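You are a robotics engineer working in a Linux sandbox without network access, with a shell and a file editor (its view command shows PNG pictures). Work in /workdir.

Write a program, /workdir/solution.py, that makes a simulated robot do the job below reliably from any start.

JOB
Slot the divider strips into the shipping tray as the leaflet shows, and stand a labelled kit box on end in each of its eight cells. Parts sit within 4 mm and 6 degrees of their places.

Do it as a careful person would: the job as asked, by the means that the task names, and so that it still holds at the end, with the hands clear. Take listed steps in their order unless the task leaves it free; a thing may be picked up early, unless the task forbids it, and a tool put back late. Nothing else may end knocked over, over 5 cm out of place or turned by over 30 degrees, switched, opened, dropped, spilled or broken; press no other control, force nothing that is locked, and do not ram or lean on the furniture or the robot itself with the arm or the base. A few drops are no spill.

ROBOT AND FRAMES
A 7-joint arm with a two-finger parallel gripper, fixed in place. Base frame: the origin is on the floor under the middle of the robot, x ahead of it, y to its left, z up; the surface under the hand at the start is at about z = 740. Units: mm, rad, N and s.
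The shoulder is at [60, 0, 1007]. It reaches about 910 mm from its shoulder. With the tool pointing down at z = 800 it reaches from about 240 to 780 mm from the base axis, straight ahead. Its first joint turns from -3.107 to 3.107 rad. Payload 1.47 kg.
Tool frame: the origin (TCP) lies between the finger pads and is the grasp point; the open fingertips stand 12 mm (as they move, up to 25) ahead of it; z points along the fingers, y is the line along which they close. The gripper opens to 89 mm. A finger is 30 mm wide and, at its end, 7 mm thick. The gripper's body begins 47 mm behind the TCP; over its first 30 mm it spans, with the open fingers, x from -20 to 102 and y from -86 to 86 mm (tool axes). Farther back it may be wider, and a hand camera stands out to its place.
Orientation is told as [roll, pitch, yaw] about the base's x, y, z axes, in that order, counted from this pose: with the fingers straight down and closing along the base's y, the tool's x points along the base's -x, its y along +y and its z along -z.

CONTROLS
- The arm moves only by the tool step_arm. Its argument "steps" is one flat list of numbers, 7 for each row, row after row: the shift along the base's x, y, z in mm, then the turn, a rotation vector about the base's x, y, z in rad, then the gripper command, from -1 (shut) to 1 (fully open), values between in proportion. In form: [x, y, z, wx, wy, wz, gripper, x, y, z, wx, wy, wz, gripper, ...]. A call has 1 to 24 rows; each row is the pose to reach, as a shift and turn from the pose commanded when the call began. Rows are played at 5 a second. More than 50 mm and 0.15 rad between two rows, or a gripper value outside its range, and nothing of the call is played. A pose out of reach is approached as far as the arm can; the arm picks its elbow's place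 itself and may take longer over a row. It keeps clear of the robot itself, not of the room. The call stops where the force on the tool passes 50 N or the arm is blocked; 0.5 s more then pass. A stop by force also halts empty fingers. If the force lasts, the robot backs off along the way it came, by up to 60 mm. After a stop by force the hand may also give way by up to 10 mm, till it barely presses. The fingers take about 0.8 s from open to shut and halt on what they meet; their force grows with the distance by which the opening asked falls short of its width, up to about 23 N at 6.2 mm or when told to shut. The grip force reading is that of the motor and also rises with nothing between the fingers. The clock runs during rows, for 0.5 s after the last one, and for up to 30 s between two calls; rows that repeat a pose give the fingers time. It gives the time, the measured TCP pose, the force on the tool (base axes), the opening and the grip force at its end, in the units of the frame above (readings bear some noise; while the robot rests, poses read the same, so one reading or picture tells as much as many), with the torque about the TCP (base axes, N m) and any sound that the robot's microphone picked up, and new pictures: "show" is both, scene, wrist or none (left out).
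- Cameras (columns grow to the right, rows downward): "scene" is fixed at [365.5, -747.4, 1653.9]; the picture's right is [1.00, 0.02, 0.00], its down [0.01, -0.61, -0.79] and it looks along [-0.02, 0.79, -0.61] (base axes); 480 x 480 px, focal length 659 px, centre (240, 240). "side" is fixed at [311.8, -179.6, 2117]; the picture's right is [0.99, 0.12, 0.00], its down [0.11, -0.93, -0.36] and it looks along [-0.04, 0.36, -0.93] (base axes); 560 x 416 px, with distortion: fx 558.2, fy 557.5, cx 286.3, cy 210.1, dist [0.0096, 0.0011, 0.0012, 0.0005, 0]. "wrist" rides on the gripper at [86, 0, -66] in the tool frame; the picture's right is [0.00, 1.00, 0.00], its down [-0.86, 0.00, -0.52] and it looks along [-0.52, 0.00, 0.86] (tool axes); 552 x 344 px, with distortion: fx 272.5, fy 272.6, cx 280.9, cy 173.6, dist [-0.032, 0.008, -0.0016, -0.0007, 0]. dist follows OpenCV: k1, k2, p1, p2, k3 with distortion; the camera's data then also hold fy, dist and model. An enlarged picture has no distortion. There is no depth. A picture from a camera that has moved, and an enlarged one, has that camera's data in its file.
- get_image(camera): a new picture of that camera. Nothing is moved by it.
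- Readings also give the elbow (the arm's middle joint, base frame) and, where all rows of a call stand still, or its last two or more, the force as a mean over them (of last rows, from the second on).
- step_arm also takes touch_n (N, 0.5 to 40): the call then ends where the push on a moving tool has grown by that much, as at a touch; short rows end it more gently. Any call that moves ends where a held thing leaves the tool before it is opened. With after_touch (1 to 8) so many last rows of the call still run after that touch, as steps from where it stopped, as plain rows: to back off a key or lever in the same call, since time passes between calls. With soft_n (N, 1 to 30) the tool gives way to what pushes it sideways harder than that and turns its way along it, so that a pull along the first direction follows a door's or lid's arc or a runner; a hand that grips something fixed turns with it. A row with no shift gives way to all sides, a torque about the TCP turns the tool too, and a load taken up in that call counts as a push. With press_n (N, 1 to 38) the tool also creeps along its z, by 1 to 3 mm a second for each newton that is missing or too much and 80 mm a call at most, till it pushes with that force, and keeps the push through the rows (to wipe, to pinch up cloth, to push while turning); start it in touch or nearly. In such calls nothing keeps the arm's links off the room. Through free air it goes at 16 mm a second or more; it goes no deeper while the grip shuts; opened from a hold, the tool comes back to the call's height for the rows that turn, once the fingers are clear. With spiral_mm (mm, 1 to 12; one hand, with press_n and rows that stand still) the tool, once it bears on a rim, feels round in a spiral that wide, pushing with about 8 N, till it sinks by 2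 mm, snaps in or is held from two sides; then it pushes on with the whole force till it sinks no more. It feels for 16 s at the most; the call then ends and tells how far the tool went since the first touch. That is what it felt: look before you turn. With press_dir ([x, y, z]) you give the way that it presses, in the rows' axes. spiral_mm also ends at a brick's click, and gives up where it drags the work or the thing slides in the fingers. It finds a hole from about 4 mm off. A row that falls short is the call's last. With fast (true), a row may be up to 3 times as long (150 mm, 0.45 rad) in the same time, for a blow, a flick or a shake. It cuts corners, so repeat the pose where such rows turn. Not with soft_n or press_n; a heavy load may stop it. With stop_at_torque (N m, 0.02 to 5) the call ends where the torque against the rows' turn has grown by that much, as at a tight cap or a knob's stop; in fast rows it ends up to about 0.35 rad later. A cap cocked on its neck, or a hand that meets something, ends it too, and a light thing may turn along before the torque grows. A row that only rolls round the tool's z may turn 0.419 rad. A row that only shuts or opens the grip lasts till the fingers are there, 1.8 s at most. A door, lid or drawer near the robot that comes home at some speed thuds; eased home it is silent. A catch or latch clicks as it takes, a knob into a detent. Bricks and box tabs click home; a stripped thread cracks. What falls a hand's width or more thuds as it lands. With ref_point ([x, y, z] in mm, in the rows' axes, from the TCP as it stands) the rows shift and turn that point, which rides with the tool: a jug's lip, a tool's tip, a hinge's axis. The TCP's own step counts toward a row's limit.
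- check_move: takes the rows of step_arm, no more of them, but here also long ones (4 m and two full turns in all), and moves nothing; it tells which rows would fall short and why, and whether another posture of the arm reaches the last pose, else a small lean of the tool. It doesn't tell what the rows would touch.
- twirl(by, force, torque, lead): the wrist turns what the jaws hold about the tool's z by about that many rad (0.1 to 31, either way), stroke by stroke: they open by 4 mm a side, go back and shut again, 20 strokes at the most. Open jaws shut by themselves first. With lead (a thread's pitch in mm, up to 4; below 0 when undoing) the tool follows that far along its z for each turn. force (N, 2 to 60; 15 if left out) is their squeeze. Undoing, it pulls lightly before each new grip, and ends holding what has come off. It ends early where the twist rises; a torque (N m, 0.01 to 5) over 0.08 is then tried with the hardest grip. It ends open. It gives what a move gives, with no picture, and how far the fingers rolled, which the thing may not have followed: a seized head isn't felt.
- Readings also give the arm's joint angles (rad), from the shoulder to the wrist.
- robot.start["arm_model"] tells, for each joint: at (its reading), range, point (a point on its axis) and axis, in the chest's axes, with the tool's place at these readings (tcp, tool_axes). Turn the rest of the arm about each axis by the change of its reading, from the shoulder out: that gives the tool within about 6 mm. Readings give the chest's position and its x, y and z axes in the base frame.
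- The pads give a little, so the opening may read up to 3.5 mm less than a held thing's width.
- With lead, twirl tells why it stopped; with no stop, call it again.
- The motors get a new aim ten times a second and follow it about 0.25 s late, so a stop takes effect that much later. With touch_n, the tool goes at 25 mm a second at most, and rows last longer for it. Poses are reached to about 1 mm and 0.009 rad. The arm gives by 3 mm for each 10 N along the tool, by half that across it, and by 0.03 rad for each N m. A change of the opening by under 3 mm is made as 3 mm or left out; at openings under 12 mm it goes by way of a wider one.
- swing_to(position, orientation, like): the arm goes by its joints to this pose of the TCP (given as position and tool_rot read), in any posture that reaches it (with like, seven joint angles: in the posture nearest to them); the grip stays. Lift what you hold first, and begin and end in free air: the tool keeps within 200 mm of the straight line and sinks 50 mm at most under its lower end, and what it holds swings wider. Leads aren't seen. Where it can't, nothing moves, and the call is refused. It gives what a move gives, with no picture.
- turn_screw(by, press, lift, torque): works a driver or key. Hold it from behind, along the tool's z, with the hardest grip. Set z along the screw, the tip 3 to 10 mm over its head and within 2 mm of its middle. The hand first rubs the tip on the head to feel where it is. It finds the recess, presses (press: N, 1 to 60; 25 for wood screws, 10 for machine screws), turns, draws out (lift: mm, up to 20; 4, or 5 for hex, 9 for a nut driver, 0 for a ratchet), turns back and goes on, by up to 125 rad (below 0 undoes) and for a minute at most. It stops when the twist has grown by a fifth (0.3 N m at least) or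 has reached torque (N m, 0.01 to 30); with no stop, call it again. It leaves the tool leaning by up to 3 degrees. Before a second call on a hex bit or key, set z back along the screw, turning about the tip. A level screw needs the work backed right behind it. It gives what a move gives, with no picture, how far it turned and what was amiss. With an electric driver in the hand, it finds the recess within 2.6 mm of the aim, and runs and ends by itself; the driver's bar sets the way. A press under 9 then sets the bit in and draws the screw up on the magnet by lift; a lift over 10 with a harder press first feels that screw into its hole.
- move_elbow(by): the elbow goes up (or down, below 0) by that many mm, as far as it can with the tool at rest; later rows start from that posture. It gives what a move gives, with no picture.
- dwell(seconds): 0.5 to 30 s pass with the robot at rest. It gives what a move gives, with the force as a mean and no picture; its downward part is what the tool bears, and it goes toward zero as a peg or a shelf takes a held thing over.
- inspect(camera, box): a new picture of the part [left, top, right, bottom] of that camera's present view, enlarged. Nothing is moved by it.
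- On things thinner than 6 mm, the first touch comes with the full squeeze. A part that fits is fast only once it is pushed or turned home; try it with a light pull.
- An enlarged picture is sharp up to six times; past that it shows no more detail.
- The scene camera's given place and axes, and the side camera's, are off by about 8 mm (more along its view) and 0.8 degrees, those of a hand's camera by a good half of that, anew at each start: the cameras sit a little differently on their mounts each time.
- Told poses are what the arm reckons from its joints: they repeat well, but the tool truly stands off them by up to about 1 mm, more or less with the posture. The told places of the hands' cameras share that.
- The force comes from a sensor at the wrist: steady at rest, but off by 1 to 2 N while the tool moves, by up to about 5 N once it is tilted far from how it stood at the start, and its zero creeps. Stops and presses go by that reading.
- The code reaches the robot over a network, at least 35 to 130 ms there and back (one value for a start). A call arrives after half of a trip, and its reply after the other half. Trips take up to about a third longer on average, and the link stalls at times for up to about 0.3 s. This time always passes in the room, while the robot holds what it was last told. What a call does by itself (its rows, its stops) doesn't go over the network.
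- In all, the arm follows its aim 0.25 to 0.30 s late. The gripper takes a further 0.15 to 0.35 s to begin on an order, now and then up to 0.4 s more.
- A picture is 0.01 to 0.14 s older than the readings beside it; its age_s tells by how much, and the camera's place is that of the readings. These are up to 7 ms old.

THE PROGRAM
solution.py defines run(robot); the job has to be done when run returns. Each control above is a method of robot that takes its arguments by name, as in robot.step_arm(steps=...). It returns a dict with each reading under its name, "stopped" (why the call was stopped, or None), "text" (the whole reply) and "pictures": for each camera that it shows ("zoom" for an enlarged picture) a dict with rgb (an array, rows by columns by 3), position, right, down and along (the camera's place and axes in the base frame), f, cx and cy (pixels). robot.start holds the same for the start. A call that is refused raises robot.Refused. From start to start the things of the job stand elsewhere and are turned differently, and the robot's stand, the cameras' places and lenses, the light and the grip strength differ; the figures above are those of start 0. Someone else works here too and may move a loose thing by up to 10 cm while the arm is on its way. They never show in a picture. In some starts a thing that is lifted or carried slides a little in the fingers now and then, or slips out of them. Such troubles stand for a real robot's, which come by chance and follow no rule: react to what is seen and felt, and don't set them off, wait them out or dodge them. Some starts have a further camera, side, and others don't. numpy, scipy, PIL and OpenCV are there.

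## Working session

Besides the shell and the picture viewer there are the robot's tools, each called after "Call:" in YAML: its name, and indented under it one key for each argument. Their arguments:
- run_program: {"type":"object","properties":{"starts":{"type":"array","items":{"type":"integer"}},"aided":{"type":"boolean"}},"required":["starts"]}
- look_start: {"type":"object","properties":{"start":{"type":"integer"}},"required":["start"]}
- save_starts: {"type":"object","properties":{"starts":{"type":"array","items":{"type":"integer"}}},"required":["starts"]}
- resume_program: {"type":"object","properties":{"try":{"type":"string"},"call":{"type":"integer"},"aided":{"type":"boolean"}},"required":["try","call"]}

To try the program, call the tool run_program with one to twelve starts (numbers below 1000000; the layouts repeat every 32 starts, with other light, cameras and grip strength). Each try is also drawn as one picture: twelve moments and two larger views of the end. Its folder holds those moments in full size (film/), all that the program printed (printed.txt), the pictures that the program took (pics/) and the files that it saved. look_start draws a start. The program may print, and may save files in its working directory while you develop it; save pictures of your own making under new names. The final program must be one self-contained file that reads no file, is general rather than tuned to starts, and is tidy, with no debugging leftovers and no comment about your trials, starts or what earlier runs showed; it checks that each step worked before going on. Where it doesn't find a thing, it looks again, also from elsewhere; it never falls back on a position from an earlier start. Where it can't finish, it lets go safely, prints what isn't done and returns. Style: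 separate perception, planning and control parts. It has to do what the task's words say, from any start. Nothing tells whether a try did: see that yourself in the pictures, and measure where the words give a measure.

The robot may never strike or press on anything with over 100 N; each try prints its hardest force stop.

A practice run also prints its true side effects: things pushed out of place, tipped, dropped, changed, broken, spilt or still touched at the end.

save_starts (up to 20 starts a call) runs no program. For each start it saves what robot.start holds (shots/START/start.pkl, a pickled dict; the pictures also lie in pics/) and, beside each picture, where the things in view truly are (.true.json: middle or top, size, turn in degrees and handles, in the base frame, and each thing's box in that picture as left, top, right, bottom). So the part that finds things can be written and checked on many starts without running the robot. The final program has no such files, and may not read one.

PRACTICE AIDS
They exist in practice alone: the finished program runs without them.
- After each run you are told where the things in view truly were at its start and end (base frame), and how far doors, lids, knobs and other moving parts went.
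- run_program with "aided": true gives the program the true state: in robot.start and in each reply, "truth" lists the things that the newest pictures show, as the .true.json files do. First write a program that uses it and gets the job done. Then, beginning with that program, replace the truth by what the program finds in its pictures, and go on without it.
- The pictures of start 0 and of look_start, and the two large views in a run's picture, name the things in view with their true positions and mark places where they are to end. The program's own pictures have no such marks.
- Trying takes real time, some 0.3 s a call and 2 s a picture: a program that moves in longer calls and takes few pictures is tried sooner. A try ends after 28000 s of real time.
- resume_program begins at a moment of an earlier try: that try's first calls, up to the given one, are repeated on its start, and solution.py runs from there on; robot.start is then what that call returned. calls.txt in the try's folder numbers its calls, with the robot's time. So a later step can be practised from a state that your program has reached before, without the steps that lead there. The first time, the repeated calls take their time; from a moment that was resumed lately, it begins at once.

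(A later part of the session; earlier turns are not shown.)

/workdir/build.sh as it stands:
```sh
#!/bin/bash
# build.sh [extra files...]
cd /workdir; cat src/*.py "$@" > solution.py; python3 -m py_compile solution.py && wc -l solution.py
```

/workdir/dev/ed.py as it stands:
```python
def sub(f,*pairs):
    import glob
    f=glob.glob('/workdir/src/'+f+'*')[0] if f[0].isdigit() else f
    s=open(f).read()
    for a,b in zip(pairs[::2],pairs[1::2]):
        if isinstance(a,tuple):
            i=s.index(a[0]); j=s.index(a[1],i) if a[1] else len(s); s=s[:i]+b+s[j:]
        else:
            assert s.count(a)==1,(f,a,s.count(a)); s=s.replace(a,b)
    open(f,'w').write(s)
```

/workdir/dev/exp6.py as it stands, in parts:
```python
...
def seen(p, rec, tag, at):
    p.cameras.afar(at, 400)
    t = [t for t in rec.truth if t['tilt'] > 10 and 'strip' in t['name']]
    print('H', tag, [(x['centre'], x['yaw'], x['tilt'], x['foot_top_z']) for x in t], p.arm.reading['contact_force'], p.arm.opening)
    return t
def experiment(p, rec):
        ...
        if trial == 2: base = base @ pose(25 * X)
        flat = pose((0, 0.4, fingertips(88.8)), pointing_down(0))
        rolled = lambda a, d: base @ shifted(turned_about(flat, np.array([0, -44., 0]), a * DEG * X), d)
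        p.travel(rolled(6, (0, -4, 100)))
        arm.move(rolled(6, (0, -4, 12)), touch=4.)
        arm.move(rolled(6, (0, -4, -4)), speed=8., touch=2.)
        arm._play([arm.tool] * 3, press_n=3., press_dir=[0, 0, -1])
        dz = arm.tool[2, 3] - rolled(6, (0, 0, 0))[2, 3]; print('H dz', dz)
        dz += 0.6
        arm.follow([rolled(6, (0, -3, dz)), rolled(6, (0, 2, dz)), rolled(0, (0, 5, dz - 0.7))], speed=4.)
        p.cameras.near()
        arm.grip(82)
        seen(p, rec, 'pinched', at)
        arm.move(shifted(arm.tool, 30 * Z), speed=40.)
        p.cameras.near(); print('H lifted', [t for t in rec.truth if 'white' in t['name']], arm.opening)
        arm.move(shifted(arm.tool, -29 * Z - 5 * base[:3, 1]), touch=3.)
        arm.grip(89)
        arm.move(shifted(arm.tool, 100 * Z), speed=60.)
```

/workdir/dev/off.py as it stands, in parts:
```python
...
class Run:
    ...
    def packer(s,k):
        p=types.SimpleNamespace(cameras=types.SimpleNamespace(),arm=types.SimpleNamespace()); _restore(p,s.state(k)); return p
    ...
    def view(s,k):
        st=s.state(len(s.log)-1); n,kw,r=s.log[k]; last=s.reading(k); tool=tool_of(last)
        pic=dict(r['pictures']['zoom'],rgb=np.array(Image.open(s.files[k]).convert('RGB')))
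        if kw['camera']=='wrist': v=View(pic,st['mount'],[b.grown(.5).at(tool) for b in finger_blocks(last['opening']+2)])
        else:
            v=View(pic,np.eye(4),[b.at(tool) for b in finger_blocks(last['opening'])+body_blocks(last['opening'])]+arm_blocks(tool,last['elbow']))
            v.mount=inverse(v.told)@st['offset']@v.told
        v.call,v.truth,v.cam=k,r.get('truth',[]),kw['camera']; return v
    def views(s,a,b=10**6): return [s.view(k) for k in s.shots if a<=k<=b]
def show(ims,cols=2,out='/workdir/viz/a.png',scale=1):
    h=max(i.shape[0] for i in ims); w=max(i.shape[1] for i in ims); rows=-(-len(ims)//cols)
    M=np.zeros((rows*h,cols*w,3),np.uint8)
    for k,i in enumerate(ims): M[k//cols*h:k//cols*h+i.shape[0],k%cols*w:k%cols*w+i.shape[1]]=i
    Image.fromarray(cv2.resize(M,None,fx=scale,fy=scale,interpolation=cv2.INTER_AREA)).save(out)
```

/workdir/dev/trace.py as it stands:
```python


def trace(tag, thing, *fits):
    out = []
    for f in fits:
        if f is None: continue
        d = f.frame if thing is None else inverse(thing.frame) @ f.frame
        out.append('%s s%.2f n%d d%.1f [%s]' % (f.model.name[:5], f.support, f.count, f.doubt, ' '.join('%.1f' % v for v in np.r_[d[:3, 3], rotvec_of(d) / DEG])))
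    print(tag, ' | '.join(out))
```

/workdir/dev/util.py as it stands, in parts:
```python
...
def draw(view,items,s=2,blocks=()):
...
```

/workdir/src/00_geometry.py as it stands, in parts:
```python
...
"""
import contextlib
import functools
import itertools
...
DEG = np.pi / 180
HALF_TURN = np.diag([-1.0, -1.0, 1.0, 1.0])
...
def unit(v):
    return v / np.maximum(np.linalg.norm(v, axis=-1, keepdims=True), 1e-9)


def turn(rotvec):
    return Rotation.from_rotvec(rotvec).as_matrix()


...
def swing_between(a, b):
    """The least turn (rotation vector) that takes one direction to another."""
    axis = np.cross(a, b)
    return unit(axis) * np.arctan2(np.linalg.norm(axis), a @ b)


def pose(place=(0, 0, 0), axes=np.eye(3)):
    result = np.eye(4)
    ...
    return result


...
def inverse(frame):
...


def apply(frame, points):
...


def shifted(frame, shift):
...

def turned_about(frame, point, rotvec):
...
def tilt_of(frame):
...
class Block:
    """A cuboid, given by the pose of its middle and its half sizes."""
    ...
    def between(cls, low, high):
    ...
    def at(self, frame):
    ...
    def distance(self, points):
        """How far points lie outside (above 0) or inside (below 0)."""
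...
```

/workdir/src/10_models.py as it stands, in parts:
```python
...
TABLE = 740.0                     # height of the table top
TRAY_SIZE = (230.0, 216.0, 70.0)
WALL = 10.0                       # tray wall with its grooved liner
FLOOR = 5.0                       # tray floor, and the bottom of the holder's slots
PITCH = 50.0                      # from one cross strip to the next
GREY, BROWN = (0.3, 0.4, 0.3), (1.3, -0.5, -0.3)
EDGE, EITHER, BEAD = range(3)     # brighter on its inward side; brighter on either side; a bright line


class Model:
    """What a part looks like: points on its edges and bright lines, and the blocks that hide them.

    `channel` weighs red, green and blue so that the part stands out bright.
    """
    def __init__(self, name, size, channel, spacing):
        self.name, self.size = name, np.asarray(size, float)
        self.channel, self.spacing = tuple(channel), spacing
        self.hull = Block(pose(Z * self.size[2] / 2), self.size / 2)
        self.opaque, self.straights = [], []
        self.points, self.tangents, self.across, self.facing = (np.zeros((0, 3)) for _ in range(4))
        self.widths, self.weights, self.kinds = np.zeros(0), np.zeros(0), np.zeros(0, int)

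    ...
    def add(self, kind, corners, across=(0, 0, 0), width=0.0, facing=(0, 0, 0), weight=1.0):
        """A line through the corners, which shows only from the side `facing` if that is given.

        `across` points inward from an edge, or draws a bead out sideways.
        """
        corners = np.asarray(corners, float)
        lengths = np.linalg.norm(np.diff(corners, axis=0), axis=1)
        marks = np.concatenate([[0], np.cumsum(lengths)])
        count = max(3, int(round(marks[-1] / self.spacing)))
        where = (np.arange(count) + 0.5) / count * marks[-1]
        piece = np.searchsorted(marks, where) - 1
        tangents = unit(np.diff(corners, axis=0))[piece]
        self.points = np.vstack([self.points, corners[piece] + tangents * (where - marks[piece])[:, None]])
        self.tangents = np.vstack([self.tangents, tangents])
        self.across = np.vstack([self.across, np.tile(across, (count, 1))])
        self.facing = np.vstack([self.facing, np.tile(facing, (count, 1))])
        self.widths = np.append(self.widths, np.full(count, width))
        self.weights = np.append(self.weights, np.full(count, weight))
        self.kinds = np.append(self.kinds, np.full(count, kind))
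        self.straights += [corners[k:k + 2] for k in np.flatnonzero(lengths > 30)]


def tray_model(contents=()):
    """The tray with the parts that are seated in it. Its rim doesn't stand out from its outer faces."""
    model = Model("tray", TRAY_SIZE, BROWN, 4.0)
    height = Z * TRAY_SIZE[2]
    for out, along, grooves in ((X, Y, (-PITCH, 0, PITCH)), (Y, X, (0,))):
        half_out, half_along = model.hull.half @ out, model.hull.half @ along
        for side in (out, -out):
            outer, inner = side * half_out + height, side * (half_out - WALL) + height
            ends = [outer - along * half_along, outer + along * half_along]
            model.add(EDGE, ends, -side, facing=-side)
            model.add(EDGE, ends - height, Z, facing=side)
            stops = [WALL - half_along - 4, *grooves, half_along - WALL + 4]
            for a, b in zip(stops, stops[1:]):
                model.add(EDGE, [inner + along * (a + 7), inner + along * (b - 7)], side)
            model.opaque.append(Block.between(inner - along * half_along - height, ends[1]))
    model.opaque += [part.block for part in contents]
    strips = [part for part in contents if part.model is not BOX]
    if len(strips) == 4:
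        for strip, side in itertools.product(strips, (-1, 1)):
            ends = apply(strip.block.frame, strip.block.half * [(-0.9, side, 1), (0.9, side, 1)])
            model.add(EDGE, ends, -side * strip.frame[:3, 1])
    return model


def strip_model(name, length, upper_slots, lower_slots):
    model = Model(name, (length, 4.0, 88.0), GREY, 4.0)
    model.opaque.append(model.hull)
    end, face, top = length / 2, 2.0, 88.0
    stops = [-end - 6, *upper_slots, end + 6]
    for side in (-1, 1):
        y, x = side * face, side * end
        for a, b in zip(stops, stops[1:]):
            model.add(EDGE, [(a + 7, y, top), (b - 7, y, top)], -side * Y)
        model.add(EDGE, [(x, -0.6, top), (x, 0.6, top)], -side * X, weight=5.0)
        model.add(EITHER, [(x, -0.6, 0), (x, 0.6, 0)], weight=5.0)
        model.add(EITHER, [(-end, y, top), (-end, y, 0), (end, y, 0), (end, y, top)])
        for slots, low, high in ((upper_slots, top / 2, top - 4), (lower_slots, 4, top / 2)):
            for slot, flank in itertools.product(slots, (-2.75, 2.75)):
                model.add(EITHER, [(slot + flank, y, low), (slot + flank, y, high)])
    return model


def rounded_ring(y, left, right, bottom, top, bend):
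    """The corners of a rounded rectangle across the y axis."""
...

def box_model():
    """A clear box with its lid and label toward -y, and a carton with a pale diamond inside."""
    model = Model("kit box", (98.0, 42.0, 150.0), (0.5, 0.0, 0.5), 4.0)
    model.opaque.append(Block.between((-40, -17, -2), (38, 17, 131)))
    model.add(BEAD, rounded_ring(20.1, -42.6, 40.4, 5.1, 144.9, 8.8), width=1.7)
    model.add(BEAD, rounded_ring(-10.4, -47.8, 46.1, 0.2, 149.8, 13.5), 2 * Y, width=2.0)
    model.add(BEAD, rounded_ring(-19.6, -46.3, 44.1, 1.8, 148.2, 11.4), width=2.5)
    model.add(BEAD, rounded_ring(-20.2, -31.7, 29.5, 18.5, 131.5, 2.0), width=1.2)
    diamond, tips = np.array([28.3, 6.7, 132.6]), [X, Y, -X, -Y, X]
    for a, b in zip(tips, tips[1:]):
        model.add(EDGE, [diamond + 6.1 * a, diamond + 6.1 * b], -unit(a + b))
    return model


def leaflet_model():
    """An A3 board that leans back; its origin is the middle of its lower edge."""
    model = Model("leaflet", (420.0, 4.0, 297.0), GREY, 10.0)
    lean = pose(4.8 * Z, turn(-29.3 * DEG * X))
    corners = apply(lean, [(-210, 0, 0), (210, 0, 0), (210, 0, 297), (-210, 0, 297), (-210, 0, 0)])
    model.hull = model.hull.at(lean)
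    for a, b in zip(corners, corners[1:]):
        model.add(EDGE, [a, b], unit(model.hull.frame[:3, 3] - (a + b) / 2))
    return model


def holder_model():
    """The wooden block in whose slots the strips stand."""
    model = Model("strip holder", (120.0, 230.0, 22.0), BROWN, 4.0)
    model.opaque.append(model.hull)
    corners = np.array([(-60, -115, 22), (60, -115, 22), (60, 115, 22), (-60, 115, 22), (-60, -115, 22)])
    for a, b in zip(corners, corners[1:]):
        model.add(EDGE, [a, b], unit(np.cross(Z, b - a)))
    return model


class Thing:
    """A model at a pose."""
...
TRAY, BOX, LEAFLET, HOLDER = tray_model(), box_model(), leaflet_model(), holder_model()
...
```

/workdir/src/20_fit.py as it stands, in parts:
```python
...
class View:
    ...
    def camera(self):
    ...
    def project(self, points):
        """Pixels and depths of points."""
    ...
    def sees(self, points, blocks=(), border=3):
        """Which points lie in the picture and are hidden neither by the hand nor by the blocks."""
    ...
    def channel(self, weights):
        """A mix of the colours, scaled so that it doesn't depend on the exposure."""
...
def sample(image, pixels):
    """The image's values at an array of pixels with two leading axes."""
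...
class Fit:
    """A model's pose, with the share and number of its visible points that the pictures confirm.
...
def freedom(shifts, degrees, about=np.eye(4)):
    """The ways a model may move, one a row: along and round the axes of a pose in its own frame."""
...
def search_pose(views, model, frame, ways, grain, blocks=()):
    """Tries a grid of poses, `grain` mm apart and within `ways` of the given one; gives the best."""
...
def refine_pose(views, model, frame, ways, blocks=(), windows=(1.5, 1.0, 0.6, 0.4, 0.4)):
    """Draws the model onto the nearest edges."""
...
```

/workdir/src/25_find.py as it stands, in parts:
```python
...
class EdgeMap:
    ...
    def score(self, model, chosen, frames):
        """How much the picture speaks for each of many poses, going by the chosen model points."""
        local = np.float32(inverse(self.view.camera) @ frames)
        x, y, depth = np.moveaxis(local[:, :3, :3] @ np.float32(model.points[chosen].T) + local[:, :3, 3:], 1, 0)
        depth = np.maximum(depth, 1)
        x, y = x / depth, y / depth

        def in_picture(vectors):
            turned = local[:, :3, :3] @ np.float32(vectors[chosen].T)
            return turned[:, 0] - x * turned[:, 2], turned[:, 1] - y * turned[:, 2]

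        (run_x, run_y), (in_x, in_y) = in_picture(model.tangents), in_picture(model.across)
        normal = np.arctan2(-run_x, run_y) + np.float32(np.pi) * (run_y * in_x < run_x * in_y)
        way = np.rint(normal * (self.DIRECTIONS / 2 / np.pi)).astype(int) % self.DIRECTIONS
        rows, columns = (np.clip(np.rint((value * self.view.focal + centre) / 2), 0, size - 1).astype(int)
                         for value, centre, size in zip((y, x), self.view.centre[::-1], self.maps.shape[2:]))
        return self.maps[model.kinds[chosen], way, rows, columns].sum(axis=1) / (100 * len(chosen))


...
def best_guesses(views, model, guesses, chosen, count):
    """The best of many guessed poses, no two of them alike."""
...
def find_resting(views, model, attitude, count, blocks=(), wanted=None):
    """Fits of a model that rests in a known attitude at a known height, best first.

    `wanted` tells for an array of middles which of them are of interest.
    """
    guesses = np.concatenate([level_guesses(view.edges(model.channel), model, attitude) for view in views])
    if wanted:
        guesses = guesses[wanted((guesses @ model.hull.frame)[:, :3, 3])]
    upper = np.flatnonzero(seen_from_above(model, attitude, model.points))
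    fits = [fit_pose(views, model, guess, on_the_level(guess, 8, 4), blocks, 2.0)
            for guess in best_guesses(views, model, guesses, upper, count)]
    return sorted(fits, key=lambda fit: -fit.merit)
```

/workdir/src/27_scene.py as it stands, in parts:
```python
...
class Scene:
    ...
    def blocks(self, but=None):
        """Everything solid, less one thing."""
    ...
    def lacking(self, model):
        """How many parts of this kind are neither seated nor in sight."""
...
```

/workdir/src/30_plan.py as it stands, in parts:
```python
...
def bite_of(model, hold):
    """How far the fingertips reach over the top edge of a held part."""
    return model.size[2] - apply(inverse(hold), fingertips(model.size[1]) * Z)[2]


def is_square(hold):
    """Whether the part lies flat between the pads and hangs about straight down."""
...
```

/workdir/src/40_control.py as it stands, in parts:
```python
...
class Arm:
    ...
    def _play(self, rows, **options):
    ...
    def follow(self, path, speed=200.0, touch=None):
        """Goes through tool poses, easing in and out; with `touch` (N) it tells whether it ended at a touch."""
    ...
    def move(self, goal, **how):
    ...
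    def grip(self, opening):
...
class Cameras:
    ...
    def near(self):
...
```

```bash
cd /workdir && python3 - <<'EOF'
exec(open('/workdir/dev/ed.py').read())
sub('/workdir/dev/exp6.py',("        dz += 0.6","        seen(p"),'''        arm.follow([rolled(6, (0, -4, dz + 2)), rolled(6, (0, 1, dz + 2)), rolled(0, (0, 4, dz + 1.3))], speed=4.)
        arm._play([arm.tool] * 4, press_n=2., press_dir=[0, 0, -1])
        p.cameras.near()
        try: arm.grip(85)
        except Trouble as e: print('H', e)
''',"        arm.move(shifted(arm.tool, 30 * Z), speed=40.)","        with contextlib.suppress(Trouble): arm.move(shifted(arm.tool, 30 * Z), speed=40.)")
EOF
./build.sh dev/trace.py dev/exp6.py dev/harness.py
```

```text
1652 solution.py
```

Call:
resume_program:
  try: "011_start4"
  call: 26
  aided: true

```text
start 4: the program ran to its end; ended at 182 s after 62 calls; force stops 0; side effects: none; picture: runs/027_start4/film.png
truly, at the start (base frame, mm): shipping tray middle [470.0, 316.0, 775.0], turned -42.0 degrees; white divider strip middle [591.0, 72.0, 789.0], turned -56.0 degrees; beige divider strip middle [640.0, 106.0, 789.0], turned -56.0 degrees; beige divider strip middle [690.0, 139.0, 789.0], turned -56.0 degrees; beige divider strip middle [739.0, 173.0, 789.0], turned -56.0 degrees; labelled kit box middle [267.0, 412.0, 815.0], turned -43.0 degrees; labelled kit box middle [330.0, 449.0, 815.0], turned -32.0 degrees; labelled kit box middle [378.0, 503.0, 815.0], turned -42.0 degrees; labelled kit box middle [460.0, 586.0, 815.0], turned -55.0 degrees; labelled kit box middle [144.0, 526.0, 815.0], turned -27.0 degrees; labelled kit box middle [204.0, 575.0, 815.0], turned -51.0 degrees; labelled kit box middle [280.0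, 644.0, 815.0], turned -46.0 degrees; labelled kit box middle [354.0, 683.0, 815.0], turned 141.0 degrees
truly, at the end (base frame, mm): shipping tray middle [471.0, 316.0, 775.0], turned -42.0 degrees; white divider strip middle [475.0, 320.0, 747.0], turned -43.0 degrees; beige divider strip middle [640.0, 106.0, 789.0], turned -56.0 degrees; beige divider strip middle [690.0, 139.0, 789.0], turned -56.0 degrees; beige divider strip middle [739.0, 173.0, 789.0], turned -56.0 degrees; labelled kit box middle [267.0, 412.0, 815.0], turned -43.0 degrees; labelled kit box middle [330.0, 449.0, 815.0], turned -32.0 degrees; labelled kit box middle [378.0, 503.0, 815.0], turned -42.0 degrees; labelled kit box middle [460.0, 586.0, 815.0], turned -55.0 degrees; labelled kit box middle [144.0, 526.0, 815.0], turned -27.0 degrees; labelled kit box middle [204.0, 575.0, 815.0], turned -51.0 degrees; labelled kit box middle [280.0, 644.0, 815.0], turned -46.0 degrees; labelled kit box middle [354.0, 683.0, 815.0], turned 141.0 degrees; strip holder middle [665.0, 123.0, 751.0], turned -56.0 degrees; leaflet middle [727.0, 457.0, 873.0], turned -43.0 degrees
```

```bash
cd /workdir && sed -n '19,100p' runs/027_start4/printed.txt | cut -c1-190
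```

```text
H {'name': 'white divider strip', 'centre': [472.0, 317.0, 747.0], 'size': [203.0, 4.0, 88.0], 'yaw': -42.0, 'tilt': 90, 'foot_top_z': [745.0, 749.0]}
  #44 t101 [468.5, 313.5, 861.6] [-0.103, 0.0, 2.405] [0.4, 0.1, 0.7] 88.8 
  #45 t105 [468.8, 312.7, 774.0] [-0.103, 0.0, 2.405] [0.2, 0.4, 0.2] 88.8 
  #46 t108 [467.8, 314.2, 762.6] [-0.103, 0.0, 2.414] [0.4, 0.3, 0.4] 88.8 row 10: the force on the tool changed by as much 
  #47 t109 [468.2, 313.7, 762.3] [-0.1, 0.0, 2.414] [-0.3, -0.1, 4.4] 88.8 
H dz 0.6319543499776046
  #48 t114 [476.4, 321.2, 759.7] [-0.017, 0.002, 2.407] [0.0, 0.7, 4.1] 89.6 
  #49 t116 [475.9, 320.8, 760.3] [-0.012, 0.002, 2.405] [0.1, -0.2, 2.5] 89.2 
  #51 t117 [476.4, 321.1, 762.1] [-0.016, 0.0, 2.405] [0.2, 1.0, 4.9] 85.6 
H pinched [([479.0, 324.0, 747.0], -43.0, 90, [745.0, 749.0])] [0.2, 1.0, 4.9] 85.6
  #53 t119 [475.1, 320.1, 789.5] [-0.005, -0.004, 2.405] [0.0, 0.2, 0.0] 84.8 
H lifted [{'name': 'white divider strip', 'centre': [478.0, 323.0, 747.0], 'size': [203.0, 4.0, 88.0], 'yaw': -43.0, 'tilt': 90, 'foot_top_z': [745.0, 749.0]}] 84.8
  #55 t122 [471.8, 316.3, 763.1] [-0.007, -0.002, 2.405] [-0.2, 0.0, 1.2] 85.2 row 1: the force on the tool changed by as much a
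  #56 t123 [471.8, 316.3, 763.0] [-0.005, -0.002, 2.405] [0.1, 0.3, 0.1] 88.8 
  #57 t126 [471.9, 317.0, 862.8] [-0.007, -0.004, 2.405] [0.1, -0.1, -0.3] 88.8 
H {'name': 'white divider strip', 'centre': [478.0, 323.0, 747.0], 'size': [203.0, 4.0, 88.0], 'yaw': -43.0, 'tilt': 90, 'foot_top_z': [745.0, 749.0]}
  #59 t128 [475.3, 318.7, 861.6] [-0.099, 0.001, 2.393] [0.2, 0.0, 0.1] 88.8 
  #60 t132 [473.9, 319.3, 773.6] [-0.106, 0.007, 2.393] [0.5, 0.2, 0.3] 88.8 
  #61 t134 [473.7, 319.4, 762.7] [-0.11, 0.0, 2.393] [0.2, 0.3, 0.9] 88.8 row 9: the force on the tool changed by as much a
  #62 t136 [474.2, 319.8, 762.5] [-0.107, 0.0, 2.393] [-1.2, -0.5, 4.2] 88.8 
H dz 0.83195434997765
  #63 t140 [481.1, 325.9, 757.8] [-0.003, -0.002, 2.384] [-0.1, 0.2, 0.1] 88.8 
  #64 t142 [481.2, 326.0, 757.6] [-0.003, 0.0, 2.384] [-1.0, -0.3, 2.8] 88.8 
  #66 t144 [481.1, 326.2, 758.2] [-0.004, 0.002, 2.384] [1.0, 0.2, 2.7] 88.0 
H pinched [([481.0, 326.0, 747.0], -43.0, 90, [745.0, 749.0])] [1.0, 0.2, 2.7] 88.0
  #68 t146 [481.0, 325.9, 786.9] [-0.004, 0.0, 2.384] [0.0, 0.1, -0.2] 88.0 
H lifted [{'name': 'white divider strip', 'centre': [481.0, 325.0, 776.0], 'size': [203.0, 4.0, 88.0], 'yaw': -43.0, 'tilt': 90, 'foot_top_z': [774.0, 778.0]}] 88.0
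  #70 t148 [477.4, 321.8, 758.2] [-0.004, 0.0, 2.384] [0.1, 0.3, 0.4] 88.0 row 1: the force on the tool changed by as much a
  #71 t149 [477.3, 321.8, 758.2] [-0.004, 0.0, 2.384] [0.2, 0.3, -0.1] 88.8 
  #72 t153 [478.2, 322.2, 858.4] [-0.004, 0.0, 2.384] [0.2, -0.1, -0.2] 88.8 
H {'name': 'white divider strip', 'centre': [477.0, 321.0, 747.0], 'size': [203.0, 4.0, 88.0], 'yaw': -43.0, 'tilt': 90, 'foot_top_z': [745.0, 749.0]}
  #74 t154 [477.5, 322.7, 861.7] [-0.004, 0.0, 2.384] [0.1, 0.0, -0.2] 88.8 
  #75 t156 [491.7, 300.0, 861.1] [-0.103, -0.002, 2.393] [0.1, 0.0, 0.4] 88.8 
  #76 t160 [492.1, 299.6, 773.9] [-0.101, -0.002, 2.393] [0.0, -0.2, 0.2] 88.8 
  #77 t163 [492.0, 300.7, 762.4] [-0.101, -0.002, 2.393] [0.0, 0.3, 0.7] 88.8 row 10: the force on the tool changed by as much 
  #78 t164 [492.0, 300.8, 762.3] [-0.103, 0.004, 2.393] [-0.4, -0.3, 3.0] 88.8 
H dz 0.6319543499776046
  #79 t169 [498.4, 307.1, 757.8] [-0.002, -0.007, 2.384] [0.0, -0.2, 0.0] 88.8 
  #80 t170 [498.4, 307.2, 757.5] [-0.004, -0.005, 2.385] [-1.1, -0.7, 2.4] 88.8 
  #82 t172 [498.1, 307.2, 758.1] [-0.004, -0.003, 2.385] [0.5, 0.1, 2.5] 88.0 
H pinched [([479.0, 324.0, 747.0], -43.0, 90, [745.0, 749.0])] [0.5, 0.1, 2.5] 88.0
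  #84 t175 [498.2, 306.9, 787.0] [-0.004, -0.003, 2.385] [-0.2, 0.0, -0.2] 88.0 
H lifted [{'name': 'white divider strip', 'centre': [479.0, 324.0, 776.0], 'size': [203.0, 4.0, 88.0], 'yaw': -43.0, 'tilt': 90, 'foot_top_z': [774.0, 778.0]}] 88.0
  #86 t177 [494.7, 303.2, 758.4] [-0.004, -0.003, 2.385] [-0.2, -0.1, 0.8] 88.0 row 1: the force on the tool changed by as much a
  #87 t178 [494.8, 303.3, 758.4] [-0.004, -0.005, 2.385] [0.0, 0.0, 0.0] 88.8 
  #88 t182 [495.5, 302.8, 858.4] [-0.004, -0.005, 2.385] [0.0, 0.4, 0.1] 88.8 
cpu 2.120947772 MB 127
                                                                                                                                                                                              
```

```bash
cd /workdir && cat > /tmp/e1.py <<'EOF'
exec(open('/workdir/dev/ed.py').read())
sub('10',
'''        self.opaque, self.straights = [], []
''','''        self.opaque, self.straights = [], []
        self.marks = None   # a model of just those features that tell its top from its foot
''',
('    strips = [part for part in contents','    return model\n\n\ndef strip_model'),'''    strips = [part for part in contents if part.model is not BOX]
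    if len(strips) == 4:
        for strip, side, half in itertools.product(strips, (-1, 1), (-1, 1)):
            ends = apply(strip.block.frame, strip.block.half * [(0.05 * half, side, 1), (0.9 * half, side, 1)])
            if all(box.block.distance(ends).max() > 9 for box in contents if box.model is BOX):
                model.add(EDGE, ends, -side * strip.frame[:3, 1])
''',
'''    model.opaque.append(model.hull)
    end, face''','''    model.marks = Model(name, model.size, GREY, 2.0)
    model.opaque = model.marks.opaque = [model.hull]
    end, face''',
'''            for slot, flank in itertools.product(slots, (-2.75, 2.75)):
                model.add(''','''            for slot, flank, owner in itertools.product(slots, (-2.75, 2.75), (model, model.marks)):
                owner.add(''',
('def box_model():','def leaflet_model'),'''def box_marks():
    """The label on a box's lid, its two latches and the round cap that shows through its back."""
    model = Model("kit box", BOX_SIZE, GREY, 3.0)
    model.outline(EDGE, [(-15.7, -20.5, 84.7), (14.3, -20.5, 84.7), (14.3, -20.5, 116.7), (-15.7, -20.5, 116.7)], -Y)
    for z in (32, 116):
        model.outline(EDGE, [(48, -19, z - 8), (48, -1, z - 8), (48, -1, z + 8), (48, -19, z + 8)], X)
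    model.add(EITHER, rounded_ring(17, -38, 10, 92, 140, 23.9), facing=Y)
    return model


def box_model():
    """A clear box with its lid and label toward -y, and a carton with a pale diamond inside."""
    model = Model("kit box", BOX_SIZE, (0.5, 0.0, 0.5), 4.0)
    model.marks = box_marks()
    model.opaque.append(Block.between((-40, -17, -2), (38, 17, 131)))
    model.add(BEAD, rounded_ring(20.1, -42.6, 40.4, 5.1, 144.9, 8.8), width=1.7)
    model.add(BEAD, rounded_ring(-10.4, -47.8, 46.1, 0.2, 149.8, 13.5), 2 * Y, width=2.0)
    model.add(BEAD, rounded_ring(-19.6, -46.3, 44.1, 1.8, 148.2, 11.4), width=2.5)
    model.add(BEAD, rounded_ring(-20.2, -31.7, 29.5, 18.5, 131.5, 2.0), width=1.2)
    for owner in (model, model.marks):
        owner.outline(EDGE, [(28.3, 6.7, 132.6) + 6.1 * tip for tip in (X, Y, -X, -Y)], Z)
    return model


''',
"WALL = 10.0 ","BOX_SIZE = (98.0, 42.0, 150.0)\nWALL = 10.0 ",
'''flatnonzero(lengths > 30)]
''','''flatnonzero(lengths > 30)]

    def outline(self, kind, corners, facing=(0, 0, 0)):
        """The sides of a rectangle."""
        corners = np.asarray(corners, float)
        for a, b in zip(corners, np.roll(corners, -1, axis=0)):
            self.add(kind, [a, b], unit(corners.mean(axis=0) - (a + b) / 2), facing=facing)
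''',
("    corners = apply(lean, [(-210","    return model\n\n\ndef holder"),'''    model.hull = model.hull.at(lean)
    model.outline(EDGE, apply(lean, [(-210, 0, 0), (210, 0, 0), (210, 0, 297), (-210, 0, 297)]))
''',
("    corners = np.array([(-60","    return model\n\n\nclass Thing"),'''    model.outline(EDGE, [(-60, -115, 22), (60, -115, 22), (60, 115, 22), (-60, 115, 22)])
''')
sub('25',
'''        return self.maps[model.kinds[chosen], way, rows, columns].sum(axis=1) / (100 * len(chosen))
''','''        eyes = -np.einsum("nij,ni->nj", local[:, :3, :3], local[:, :3, 3])
        shown = eyes @ model.facing[chosen].T >= np.sum(model.facing * model.points, axis=1)[chosen]
        return (self.maps[model.kinds[chosen], way, rows, columns] * shown).sum(axis=1) / (100 * len(chosen))
''',
'''    return sorted(fits, key=lambda fit: -fit.merit)
''','''    return sorted(fits, key=lambda fit: -fit.merit)


def crossed_lines(first, second):
    """End points of the lines in space that could account for an edge in each of two pictures."""
    eye, other_eye = first.view.camera[:3, 3], second.view.camera[:3, 3]
    rays, other_rays = first.view.rays(first.lines), second.view.rays(second.lines)
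    planes = unit(np.cross(other_rays[:, 0], other_rays[:, 1]))
    depths = (planes @ (other_eye - eye))[:, None] / (np.einsum("nkd,md->nmk", rays, planes) + 1e-9)
    ends = eye + depths[..., None] * rays[:, None]
    runs = second.lines[:, 1] - second.lines[:, 0]
    shares = np.einsum("nmkd,md->nmk", second.view.project(ends)[0] - second.lines[:, :1],
                       runs / np.sum(runs ** 2, axis=1, keepdims=True))
    overlap = np.ptp(np.clip(shares, 0, 1), axis=2) / np.maximum(np.ptp(shares, axis=2), 1)
    lengths = np.linalg.norm(ends[:, :, 1] - ends[:, :, 0], axis=2)
    low = ((ends[..., 2] > TABLE - 5) & (ends[..., 2] < TABLE + 270)).all(axis=2)
    return ends[low & (overlap > 0.35) & (lengths > 35) & (lengths < 225)]


def lines_in_space(views, channel, known, count):
    """The straight edges that most views agree on, less those of the known blocks."""
    maps = [view.edges(channel) for view in views]
    lines = np.concatenate([crossed_lines(a, b) for a, b in itertools.combinations(maps, 2)])
    for block in known:
        lines = lines[block.distance(lines).max(axis=1) > 4]
    ruler = Model("line", (1, 0, 0), channel, 0.1)
    ruler.add(EITHER, [0 * X, X])
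    frames = np.zeros((len(lines), 4, 4))
    frames[:, :3, 0], frames[:, :3, 3], frames[:, 3, 3] = lines[:, 1] - lines[:, 0], lines[:, 0], 1
    votes = np.array([edges.score(ruler, np.arange(10), frames) * edges.view.sees(lines.mean(axis=1), known)
                      for edges in maps])
    scores = votes.sum(axis=0) / (np.sum(votes != 0, axis=0) + 3) * np.linalg.norm(frames[:, :3, 0], axis=1) ** 0.3
    best = []
    while len(best) < count and np.any(scores > 0):
        start, end = lines[np.argmax(scores)]
        best.append((start, end))
        scores[np.linalg.norm(np.cross(lines - start, unit(end - start)), axis=2).max(axis=1) < 5] = 0
    return best


def spun_guesses(model, line):
    """Poses that lay an edge of the model on a line in space, turned about it in small steps."""
    def along(start, end):
        return pose((start + end) / 2, turn(swing_between(X, end - start + 1e-6 * Y)))

    spins = np.array([along(*line) @ pose(axes=turn(X * angle * DEG)) for angle in range(0, 360, 5)])
    guesses = [np.zeros((0, 4, 4))]
    for start, end in model.straights:
        lack = np.linalg.norm(end - start) - np.linalg.norm(line[1] - line[0])
        if -25 < lack < 0.6 * np.linalg.norm(end - start):
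            for slide, way in itertools.product(np.unique(np.round(lack / 8 * np.array([-1, 0, 1]))), (np.eye(4), HALF_TURN)):
                guesses.append(spins @ (pose(4 * slide * X) @ way @ inverse(along(start, end))))
    return np.concatenate(guesses)


def fit_freely(views, model, frame, blocks, shift=6, degrees=4):
    """Fits a model that may be off a little in any way."""
    middle = model.hull.frame
    for ways in (freedom([shift] * 3, (0, degrees, 0), middle), freedom((0, shift, 0), (degrees, 0, degrees), middle)):
        frame = search_pose(views, model, frame, ways, 2.0, blocks)
    return refine_pose(views, model, frame, freedom([shift] * 3, [degrees] * 3, middle), blocks, (2.5, 1.5, 1.0, 0.6, 0.4))


def right_way_up(views, model, frame, blocks):
    """The fit of a part whose outline is known: tries it turned over in all ways that look alike."""
    middle, options = model.hull.frame, []
    for axis in (0 * X, X, Y, Z):
        fit = fit_freely(views, model, frame @ middle @ pose(axes=turn(np.pi * axis)) @ inverse(middle), blocks, 4, 2)
        marks = refine_pose(views, model.marks, fit.frame, freedom((1, 1, 1), (0, 0, 0)), blocks, (0.8, 0.6))
        trace("  way", None, fit, marks)
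        options.append((fit.merit + 2 * marks.merit, fit))
    return max(options, key=lambda option: option[0])[1]


def find_lying(views, model, blocks):
    """The best fit of a model in any attitude, apart from the known blocks."""
    lines = lines_in_space(views, model.channel, blocks, 30)
    guesses = np.concatenate([spun_guesses(model, line) for line in lines] + [np.zeros((0, 4, 4))])
    corners = np.swapaxes(guesses[:, :3, :3] @ model.hull.corners().T + guesses[:, :3, 3:], 1, 2)
    keep = corners[..., 2].min(axis=1) > TABLE - 10
    for block in blocks:
        keep[keep] = block.distance(corners[keep].mean(axis=1)) > model.hull.half[1] - 6
    fits = [fit_freely(views, model, guess, blocks)
            for guess in best_guesses(views, model, guesses[keep], np.arange(len(model.points)), 10)]
    trace(f"lying {len(lines)} lines {keep.sum()} guesses", None, *fits)
    best = max(fits, key=lambda fit: fit.merit, default=Fit(model, np.eye(4)))
    return right_way_up(views, model, best.frame, blocks)
''')
EOF
python3 /tmp/e1.py; cat > /tmp/t.py <<'EOF'
exec(open('/workdir/dev/off.py').read())
ims=[]
for run,k in (('021_start41',191),('021_start36',303)):
    R=Run(run); S=R.packer(len(R.log)-1).scene; V=R.views(k)
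    print([(t['centre'],t['tilt']) for t in V[-1].truth if t['tilt']>5])
    F=[]
    while S.lacking(BOX):
        t=time.time(); f=find_lying(V,BOX,S.blocks()); th=Thing(BOX,f.frame); print(th.middle,tilt_of(f.frame)/DEG,time.time()-t); S.loose.append(th); F.append((BOX,f))
    ims+=[draw(v,F) for v in V[-2:]]
show(ims,scale=.6)
EOF
python3 /tmp/t.py
```

```text
[([93.0, 456.0, 789.0], 90)]
lying 30 lines 57846 guesses kit b s0.77 n1127 d0.2 [27.7 492.4 785.9 23.2 87.7 -23.3] | kit b s0.81 n1043 d0.2 [158.0 418.2 788.2 -23.3 -87.8 -23.2] | kit b s0.41 n688 d0.3 [30.7 491.6 791.3 110.6 -29.5 110.6] | kit b s0.45 n684 d0.3 [155.9 420.3 789.6 -110.9 29.2 110.4] | kit b s0.81 n1042 d0.2 [158.0 418.2 788.2 -23.3 -87.8 -23.2] | kit b s0.77 n1148 d0.2 [27.7 492.4 785.9 23.2 87.7 -23.3] | kit b s0.46 n630 d0.3 [151.5 413.6 787.9 -30.2 -83.0 -16.0] | kit b s0.76 n1123 d0.2 [28.0 492.3 785.7 23.1 87.5 -23.3] | kit b s0.44 n717 d0.3 [23.4 486.8 788.3 108.8 -18.5 104.6] | kit b s0.45 n692 d0.3 [21.3 488.2 790.4 16.1 91.6 -30.8]
  way kit b s0.77 n1125 d0.2 [27.7 492.4 785.9 23.2 87.7 -23.3] | kit b s0.64 n203 d0.4 [27.7 492.4 785.6 23.2 87.7 -23.3]
  way kit b s0.45 n691 d0.3 [155.9 419.9 782.6 -110.8 29.5 110.7] | kit b s0.37 n89 d0.5 [156.0 420.4 782.2 -110.8 29.5 110.7]
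  way kit b s0.81 n1042 d0.2 [158.0 418.2 788.2 -23.3 -87.8 -23.2] | kit b s0.58 n282 d0.3 [157.8 418.2 788.4 -23.3 -87.8 -23.2]
  way kit b s0.45 n743 d0.2 [25.1 494.1 784.6 110.6 -28.9 110.6] | kit b s0.33 n170 d0.3 [25.5 494.3 784.8 110.6 -28.9 110.6]
[ 92.86 455.34 788.14] 90.01481439511048 9.35759425163269
[([314.0, 704.0, 782.0], 90), ([422.0, 758.0, 761.0], 90)]
lying 30 lines 38492 guesses kit b s0.77 n1720 d0.2 [364.5 649.3 783.3 -72.0 -54.6 9.1] | kit b s0.76 n1788 d0.2 [260.6 758.0 781.7 -10.3 100.7 -80.5] | kit b s0.61 n1424 d0.2 [260.7 758.3 780.7 -11.5 100.7 -81.7] | kit b s0.52 n1147 d0.2 [365.5 650.7 777.1 -73.4 -50.5 14.2] | kit b s0.77 n1720 d0.2 [364.5 649.4 783.2 -72.0 -54.6 9.1] | kit b s0.74 n1659 d0.2 [364.5 649.5 783.1 -71.6 -54.7 9.0] | kit b s0.46 n1060 d0.2 [258.9 756.9 788.9 -5.2 101.4 -73.9] | kit b s0.38 n702 d0.3 [252.5 753.7 800.4 90.4 10.2 55.5] | kit b s0.39 n625 d0.3 [355.3 639.3 803.0 71.7 -97.8 -119.9] | kit b s0.60 n1417 d0.2 [261.1 758.7 781.5 -8.5 100.5 -79.1]
  way kit b s0.76 n1792 d0.2 [260.6 758.1 781.7 -10.3 100.7 -80.5] | kit b s0.34 n135 d0.5 [260.5 757.8 782.2 -10.3 100.7 -80.5]
  way kit b s0.47 n778 d0.2 [366.7 646.5 770.5 73.1 -93.9 -122.9] | kit b s0.47 n184 d0.3 [366.6 646.4 770.3 73.1 -93.9 -122.9]
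  way kit b s0.77 n1720 d0.2 [364.5 649.3 783.2 -72.0 -54.6 9.1] | kit b s0.79 n353 d0.2 [363.8 649.5 783.4 -72.0 -54.6 9.1]
  way kit b s0.42 n764 d0.3 [260.2 762.5 772.1 93.8 9.2 57.8] | kit b s0.41 n220 d0.3 [260.1 762.5 771.9 93.8 9.2 57.8]
[313.3  704.17 782.97] 90.20259690793961 8.801040410995483
lying 30 lines 38160 guesses kit b s0.82 n791 d0.3 [472.8 812.9 760.4 85.4 -32.4 -32.9] | kit b s0.86 n787 d0.3 [371.3 702.3 761.2 39.4 103.1 102.8] | kit b s0.34 n495 d0.4 [372.6 693.6 763.3 -81.5 33.4 -31.8] | kit b s0.21 n188 d0.5 [348.6 636.9 811.6 76.6 -101.5 -118.7] | kit b s0.22 n157 d0.9 [356.6 641.4 801.3 75.9 -92.1 -123.6] | kit b s0.22 n179 d0.7 [246.5 749.9 808.8 96.0 9.9 58.4] | kit b s0.34 n513 d0.5 [372.5 692.0 770.0 -86.7 34.8 -30.0] | kit b s0.36 n387 d0.4 [477.5 805.8 782.5 92.0 -22.7 -44.3] | kit b s0.39 n525 d0.4 [472.5 814.8 754.1 -49.6 -102.4 109.1] | kit b s0.23 n175 d0.9 [250.9 749.2 808.7 101.2 9.1 61.0]
  way kit b s0.86 n788 d0.3 [371.3 702.3 761.2 39.4 103.1 102.9] | kit b s0.41 n121 d0.5 [371.1 701.6 760.5 39.4 103.1 102.9]
  way kit b s0.39 n555 d0.4 [471.5 808.5 762.5 -39.8 -103.5 102.3] | kit b s0.29 n75 d0.7 [470.6 808.6 763.2 -39.8 -103.5 102.3]
  way kit b s0.82 n790 d0.3 [472.8 812.9 760.5 85.4 -32.4 -32.9] | kit b s0.41 n142 d0.5 [472.8 813.5 760.4 85.4 -32.4 -32.9]
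  way kit b s0.36 n546 d0.5 [373.1 696.4 760.7 -85.4 32.5 -33.2] | kit b s0.20 n70 d0.7 [372.6 697.3 761.1 -85.4 32.5 -33.2]
[421.27 758.2  760.93] 90.17976923783618 6.430359601974487
```

```bash
cd /workdir && cat > /tmp/e1.py <<'EOF'
exec(open('/workdir/dev/ed.py').read())
sub('00',"import contextlib\n","import collections\nimport contextlib\n")
sub('10',
'''        self.opaque, self.straights = [], []
        self.marks = None   # a model of just those features that tell its top from its foot
''','''        self.opaque, self.straights, self.marks = [], [], []
''',
"GREY, BROWN = (0.3, 0.4, 0.3), (1.3, -0.5, -0.3)","GREY, BROWN, WARM = (0.3, 0.4, 0.3), (1.3, -0.5, -0.3), (1.5, 0.0, -1.5)",
'''a bright line

''','''a bright line

# Two short lines (their middles, and their common run) of which the first looks brighter from the side
# `facing`. Marks tell a part's top from its foot.
Mark = collections.namedtuple("Mark", "bright dark run facing channel")

''',
'''    model.marks = Model(name, model.size, GREY, 2.0)
    model.opaque = model.marks.opaque = [model.hull]
''','''    model.opaque.append(model.hull)
''',
("            for slot, flank, owner in","    return model\n\n\ndef rounded"),'''            for slot, flank in itertools.product(slots, (-2.75, 2.75)):
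                model.add(EITHER, [(slot + flank, y, low), (slot + flank, y, high)])
                gap = np.array([slot, y, (low + high) / 2])
                model.marks.append(Mark(gap + 3 * flank * X, gap, 14 * Z, side * Y, GREY))
''',
("def box_marks","def box_model"),"",
"    model.marks = box_marks()\n","",
'''"""A clear box with its lid and label toward -y, and a carton with a pale diamond inside."""''',
'''"""A clear box with its lid and label toward -y and its latches toward x.

    Inside are a tan carton and a teal one, which has a pale diamond on its top.
    """''',
("    for owner in (model, model.marks)","    return model\n\n\ndef leaflet"),'''    diamond = np.array([28.3, 6.7, 132.6])
    model.outline(EDGE, [diamond + 6.1 * tip for tip in (X, Y, -X, -Y)])
    model.marks = [Mark((9, -20.5, 94), (-10, -20.5, 56), 6 * Z, -Y, GREY),
                   Mark((-28, -5, 75), (28, -4, 75), 25 * Z, -Y, WARM),
                   Mark((-15, 15, 66), (28, 17, 66), 22 * Z, Y, WARM),
                   Mark((48, -4, 116), (48, -4, 95), 4 * Z, X, GREY),
                   Mark((48, -4, 32), (48, -4, 53), 4 * Z, X, GREY),
                   Mark((-39, 5, 75), (-45, 20, 75), 20 * Z, -X, WARM),
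                   Mark(diamond, diamond + (7, 7, 0), 2 * X, Z, GREY)]
''',
"def outline(self, kind, corners, facing=(0, 0, 0)):","def outline(self, kind, corners):",
"(a + b) / 2), facing=facing)","(a + b) / 2))")
sub('25',("def right_way_up","def find_lying"),'''def mark_score(views, model, frame, blocks):
    """How well the model's marks show where they would be at this pose."""
    total = 0.0
    for view, mark in itertools.product(views, model.marks):
        points = apply(frame, np.array([mark.bright, mark.dark])[:, None] + np.outer(np.linspace(-1, 1, 7), mark.run))
        frontal = unit(view.camera[:3, 3] - points[0, 3]) @ frame[:3, :3] @ mark.facing
        if frontal > 0.25 and view.sees(points, blocks).all():
            bright, dark = sample(view.channel(mark.channel), view.project(points)[0]).mean(axis=1)
            total += frontal * np.clip(bright - dark, -0.3, 0.3)
    return total


def right_way_up(views, model, frame, blocks):
    """Fits a part whose outline is known: its edges tell its front from its back, its marks its top from its foot."""
    def flipped(frame, axis):
        return frame @ turned_about(np.eye(4), model.hull.frame[:3, 3], np.pi * axis)

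    frame = max((fit_freely(views, model, flipped(frame, axis), blocks, 4, 2) for axis in (0 * Z, Z)),
                key=lambda fit: fit.merit).frame
    trace(f"  marks {mark_score(views, model, frame, blocks):.2f} {mark_score(views, model, flipped(frame, Y), blocks):.2f}", None)
    frame = max((frame, flipped(frame, Y)), key=lambda frame: mark_score(views, model, frame, blocks))
    return fit_freely(views, model, frame, blocks, 4, 2)


''')
EOF
python3 /tmp/e1.py; python3 /tmp/t.py | cut -c1-150; cat > /tmp/t2.py <<'EOF'
exec(open('/workdir/dev/off.py').read())
for s in range(32,44):
    R=Run(f'021_start{s}'); k=next(k for k in R.shots if R.log[k][1]['camera']=='scene'); S=R.packer(k).scene; V=R.views(0,k)
    print(s,' '.join('%s %.2f/%.2f'%(b.model.name[0],mark_score(V,b.model,b.frame,S.blocks(but=b)),mark_score(V,b.model,b.frame@turned_about(np.eye(4),b.model.hull.frame[:3,3],np.pi*Y),S.blocks(but=b))) for b in S.loose))
EOF
python3 /tmp/t2.py
```

```text
[([93.0, 456.0, 789.0], 90)]
lying 30 lines 57846 guesses kit b s0.76 n1127 d0.2 [27.7 492.4 785.9 23.2 87.7 -23.3] | kit b s0.81 n1043 d0.2 [158.0 418.2 788.2 -23.3 -87.8 -23.2] 
  marks -0.66 2.22 
[ 92.86 455.34 788.14] 90.01467982632956 10.831243991851807
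[([314.0, 704.0, 782.0], 90), ([422.0, 758.0, 761.0], 90)]
lying 30 lines 38492 guesses kit b s0.77 n1720 d0.2 [364.5 649.3 783.3 -72.0 -54.6 9.1] | kit b s0.76 n1788 d0.2 [260.6 758.0 781.7 -10.3 100.7 -80.5]
  marks -2.47 2.90 
[313.3  704.18 782.97] 90.20232275775199 8.330753564834595
lying 30 lines 38160 guesses kit b s0.82 n791 d0.3 [472.8 812.9 760.4 85.4 -32.4 -32.9] | kit b s0.21 n182 d0.6 [348.7 636.8 811.7 76.7 -101.6 -118.7]
  marks 1.21 -0.73 
[421.27 758.2  760.93] 90.1797955392184 6.382989883422852
32 k 2.26/-0.32 k 2.72/-0.39 k 1.68/-0.31 k 2.16/-0.21 k 0.99/-0.34 k 1.23/-0.07 k 1.06/-0.01 b 0.00/0.00 b 0.00/0.02 b 0.00/0.02 w 0.56/0.00
33 k 2.13/-0.27 k 2.00/-0.86 k 2.07/-0.21 k 1.91/-0.22 k 0.67/-0.21 k 0.96/-0.21 k 0.39/-0.03 k 1.00/-0.10 w 0.56/0.00 b 0.00/0.01 b 0.00/-0.02 b 0.00/0.01
34 k 2.00/-0.86 k 2.22/-0.25 k 1.70/-0.02 k 1.36/-0.62 k 0.80/0.00 k 0.85/0.00 k 1.27/-0.11 k 0.56/-0.33 b 0.00/0.02 b 0.00/0.01 b 0.00/-0.00 w 1.51/0.00
35 k 2.03/-0.32 k 1.74/-0.65 k 1.90/-0.41 k 2.05/-0.68 k 0.75/0.05 k 0.94/-0.29 k 0.67/-0.22 k 0.89/0.00 b 0.00/0.00 b 0.00/-0.00 b 0.00/-0.00 w 1.37/0.00
36 k 2.23/-0.29 k 2.45/-0.27 k 1.43/-0.50 k 1.76/-0.29 k 0.83/-0.11 k 0.90/-0.04 k 0.27/-0.01 k 1.04/-0.01 w 0.93/0.00 b 0.00/0.01 b 0.00/-0.00 b 0.00/0.00
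37 k 2.50/-0.24 k 1.91/-0.39 k 2.39/-0.33 k 1.34/-0.41 k 0.69/-0.26 k 0.45/-0.36 k 1.07/-0.04 k 0.89/-0.11 b 0.00/0.02 w 0.26/0.00 b 0.00/-0.01 b 0.00/-0.01
38 k 2.28/-0.74 k 2.11/-0.20 k 1.23/0.01 k 0.94/-0.57 k 1.80/-0.36 k 0.94/-0.07 k 2.14/-0.36 k 0.56/-0.05 w 0.63/0.00 b 0.00/0.00 b 0.00/0.00 b 0.00/-0.00
39 k 2.15/-0.36 k 1.46/-0.64 k 2.16/-0.35 k 1.92/-0.54 k 0.78/-0.19 k 1.56/-0.17 k 0.61/-0.05 k 0.38/0.04 w 0.78/0.00 b 0.00/0.00 b 0.00/0.00 b 0.00/-0.01
40 k 2.49/-1.07 k 1.94/0.04 k 1.98/-0.02 k 1.76/-0.13 k 1.43/-0.16 k 1.33/-0.05 k 0.87/-0.10 w 0.81/0.00 b 0.00/0.00 b 0.00/-0.00 b 0.00/-0.01
41 k 2.12/-0.74 k 2.48/-0.16 k 2.24/-0.22 k 0.94/-0.07 k 1.21/-0.01 k 1.78/-0.10 k 1.32/-0.11 k 0.26/-0.16 b 0.00/0.02 w 1.09/0.00 b 0.00/0.01 b 0.00/0.01
42 k 1.64/-0.24 k 1.92/-0.38 k 1.25/-0.56 k 0.30/-0.02 k 1.41/-0.53 k 1.05/0.00 k 1.57/-0.10 k 0.34/0.00 w 0.95/0.00 b 0.00/0.00 b 0.00/-0.01 b 0.00/0.01
43 k 1.65/-0.69 k 2.32/-0.15 k 1.87/-0.36 k 1.67/-0.08 k 1.17/-0.12 k 0.90/0.00 k 0.63/0.03 k 0.56/-0.21 b 0.00/-0.02 b 0.00/0.01 w 1.51/0.00 b 0.00/-0.01
```

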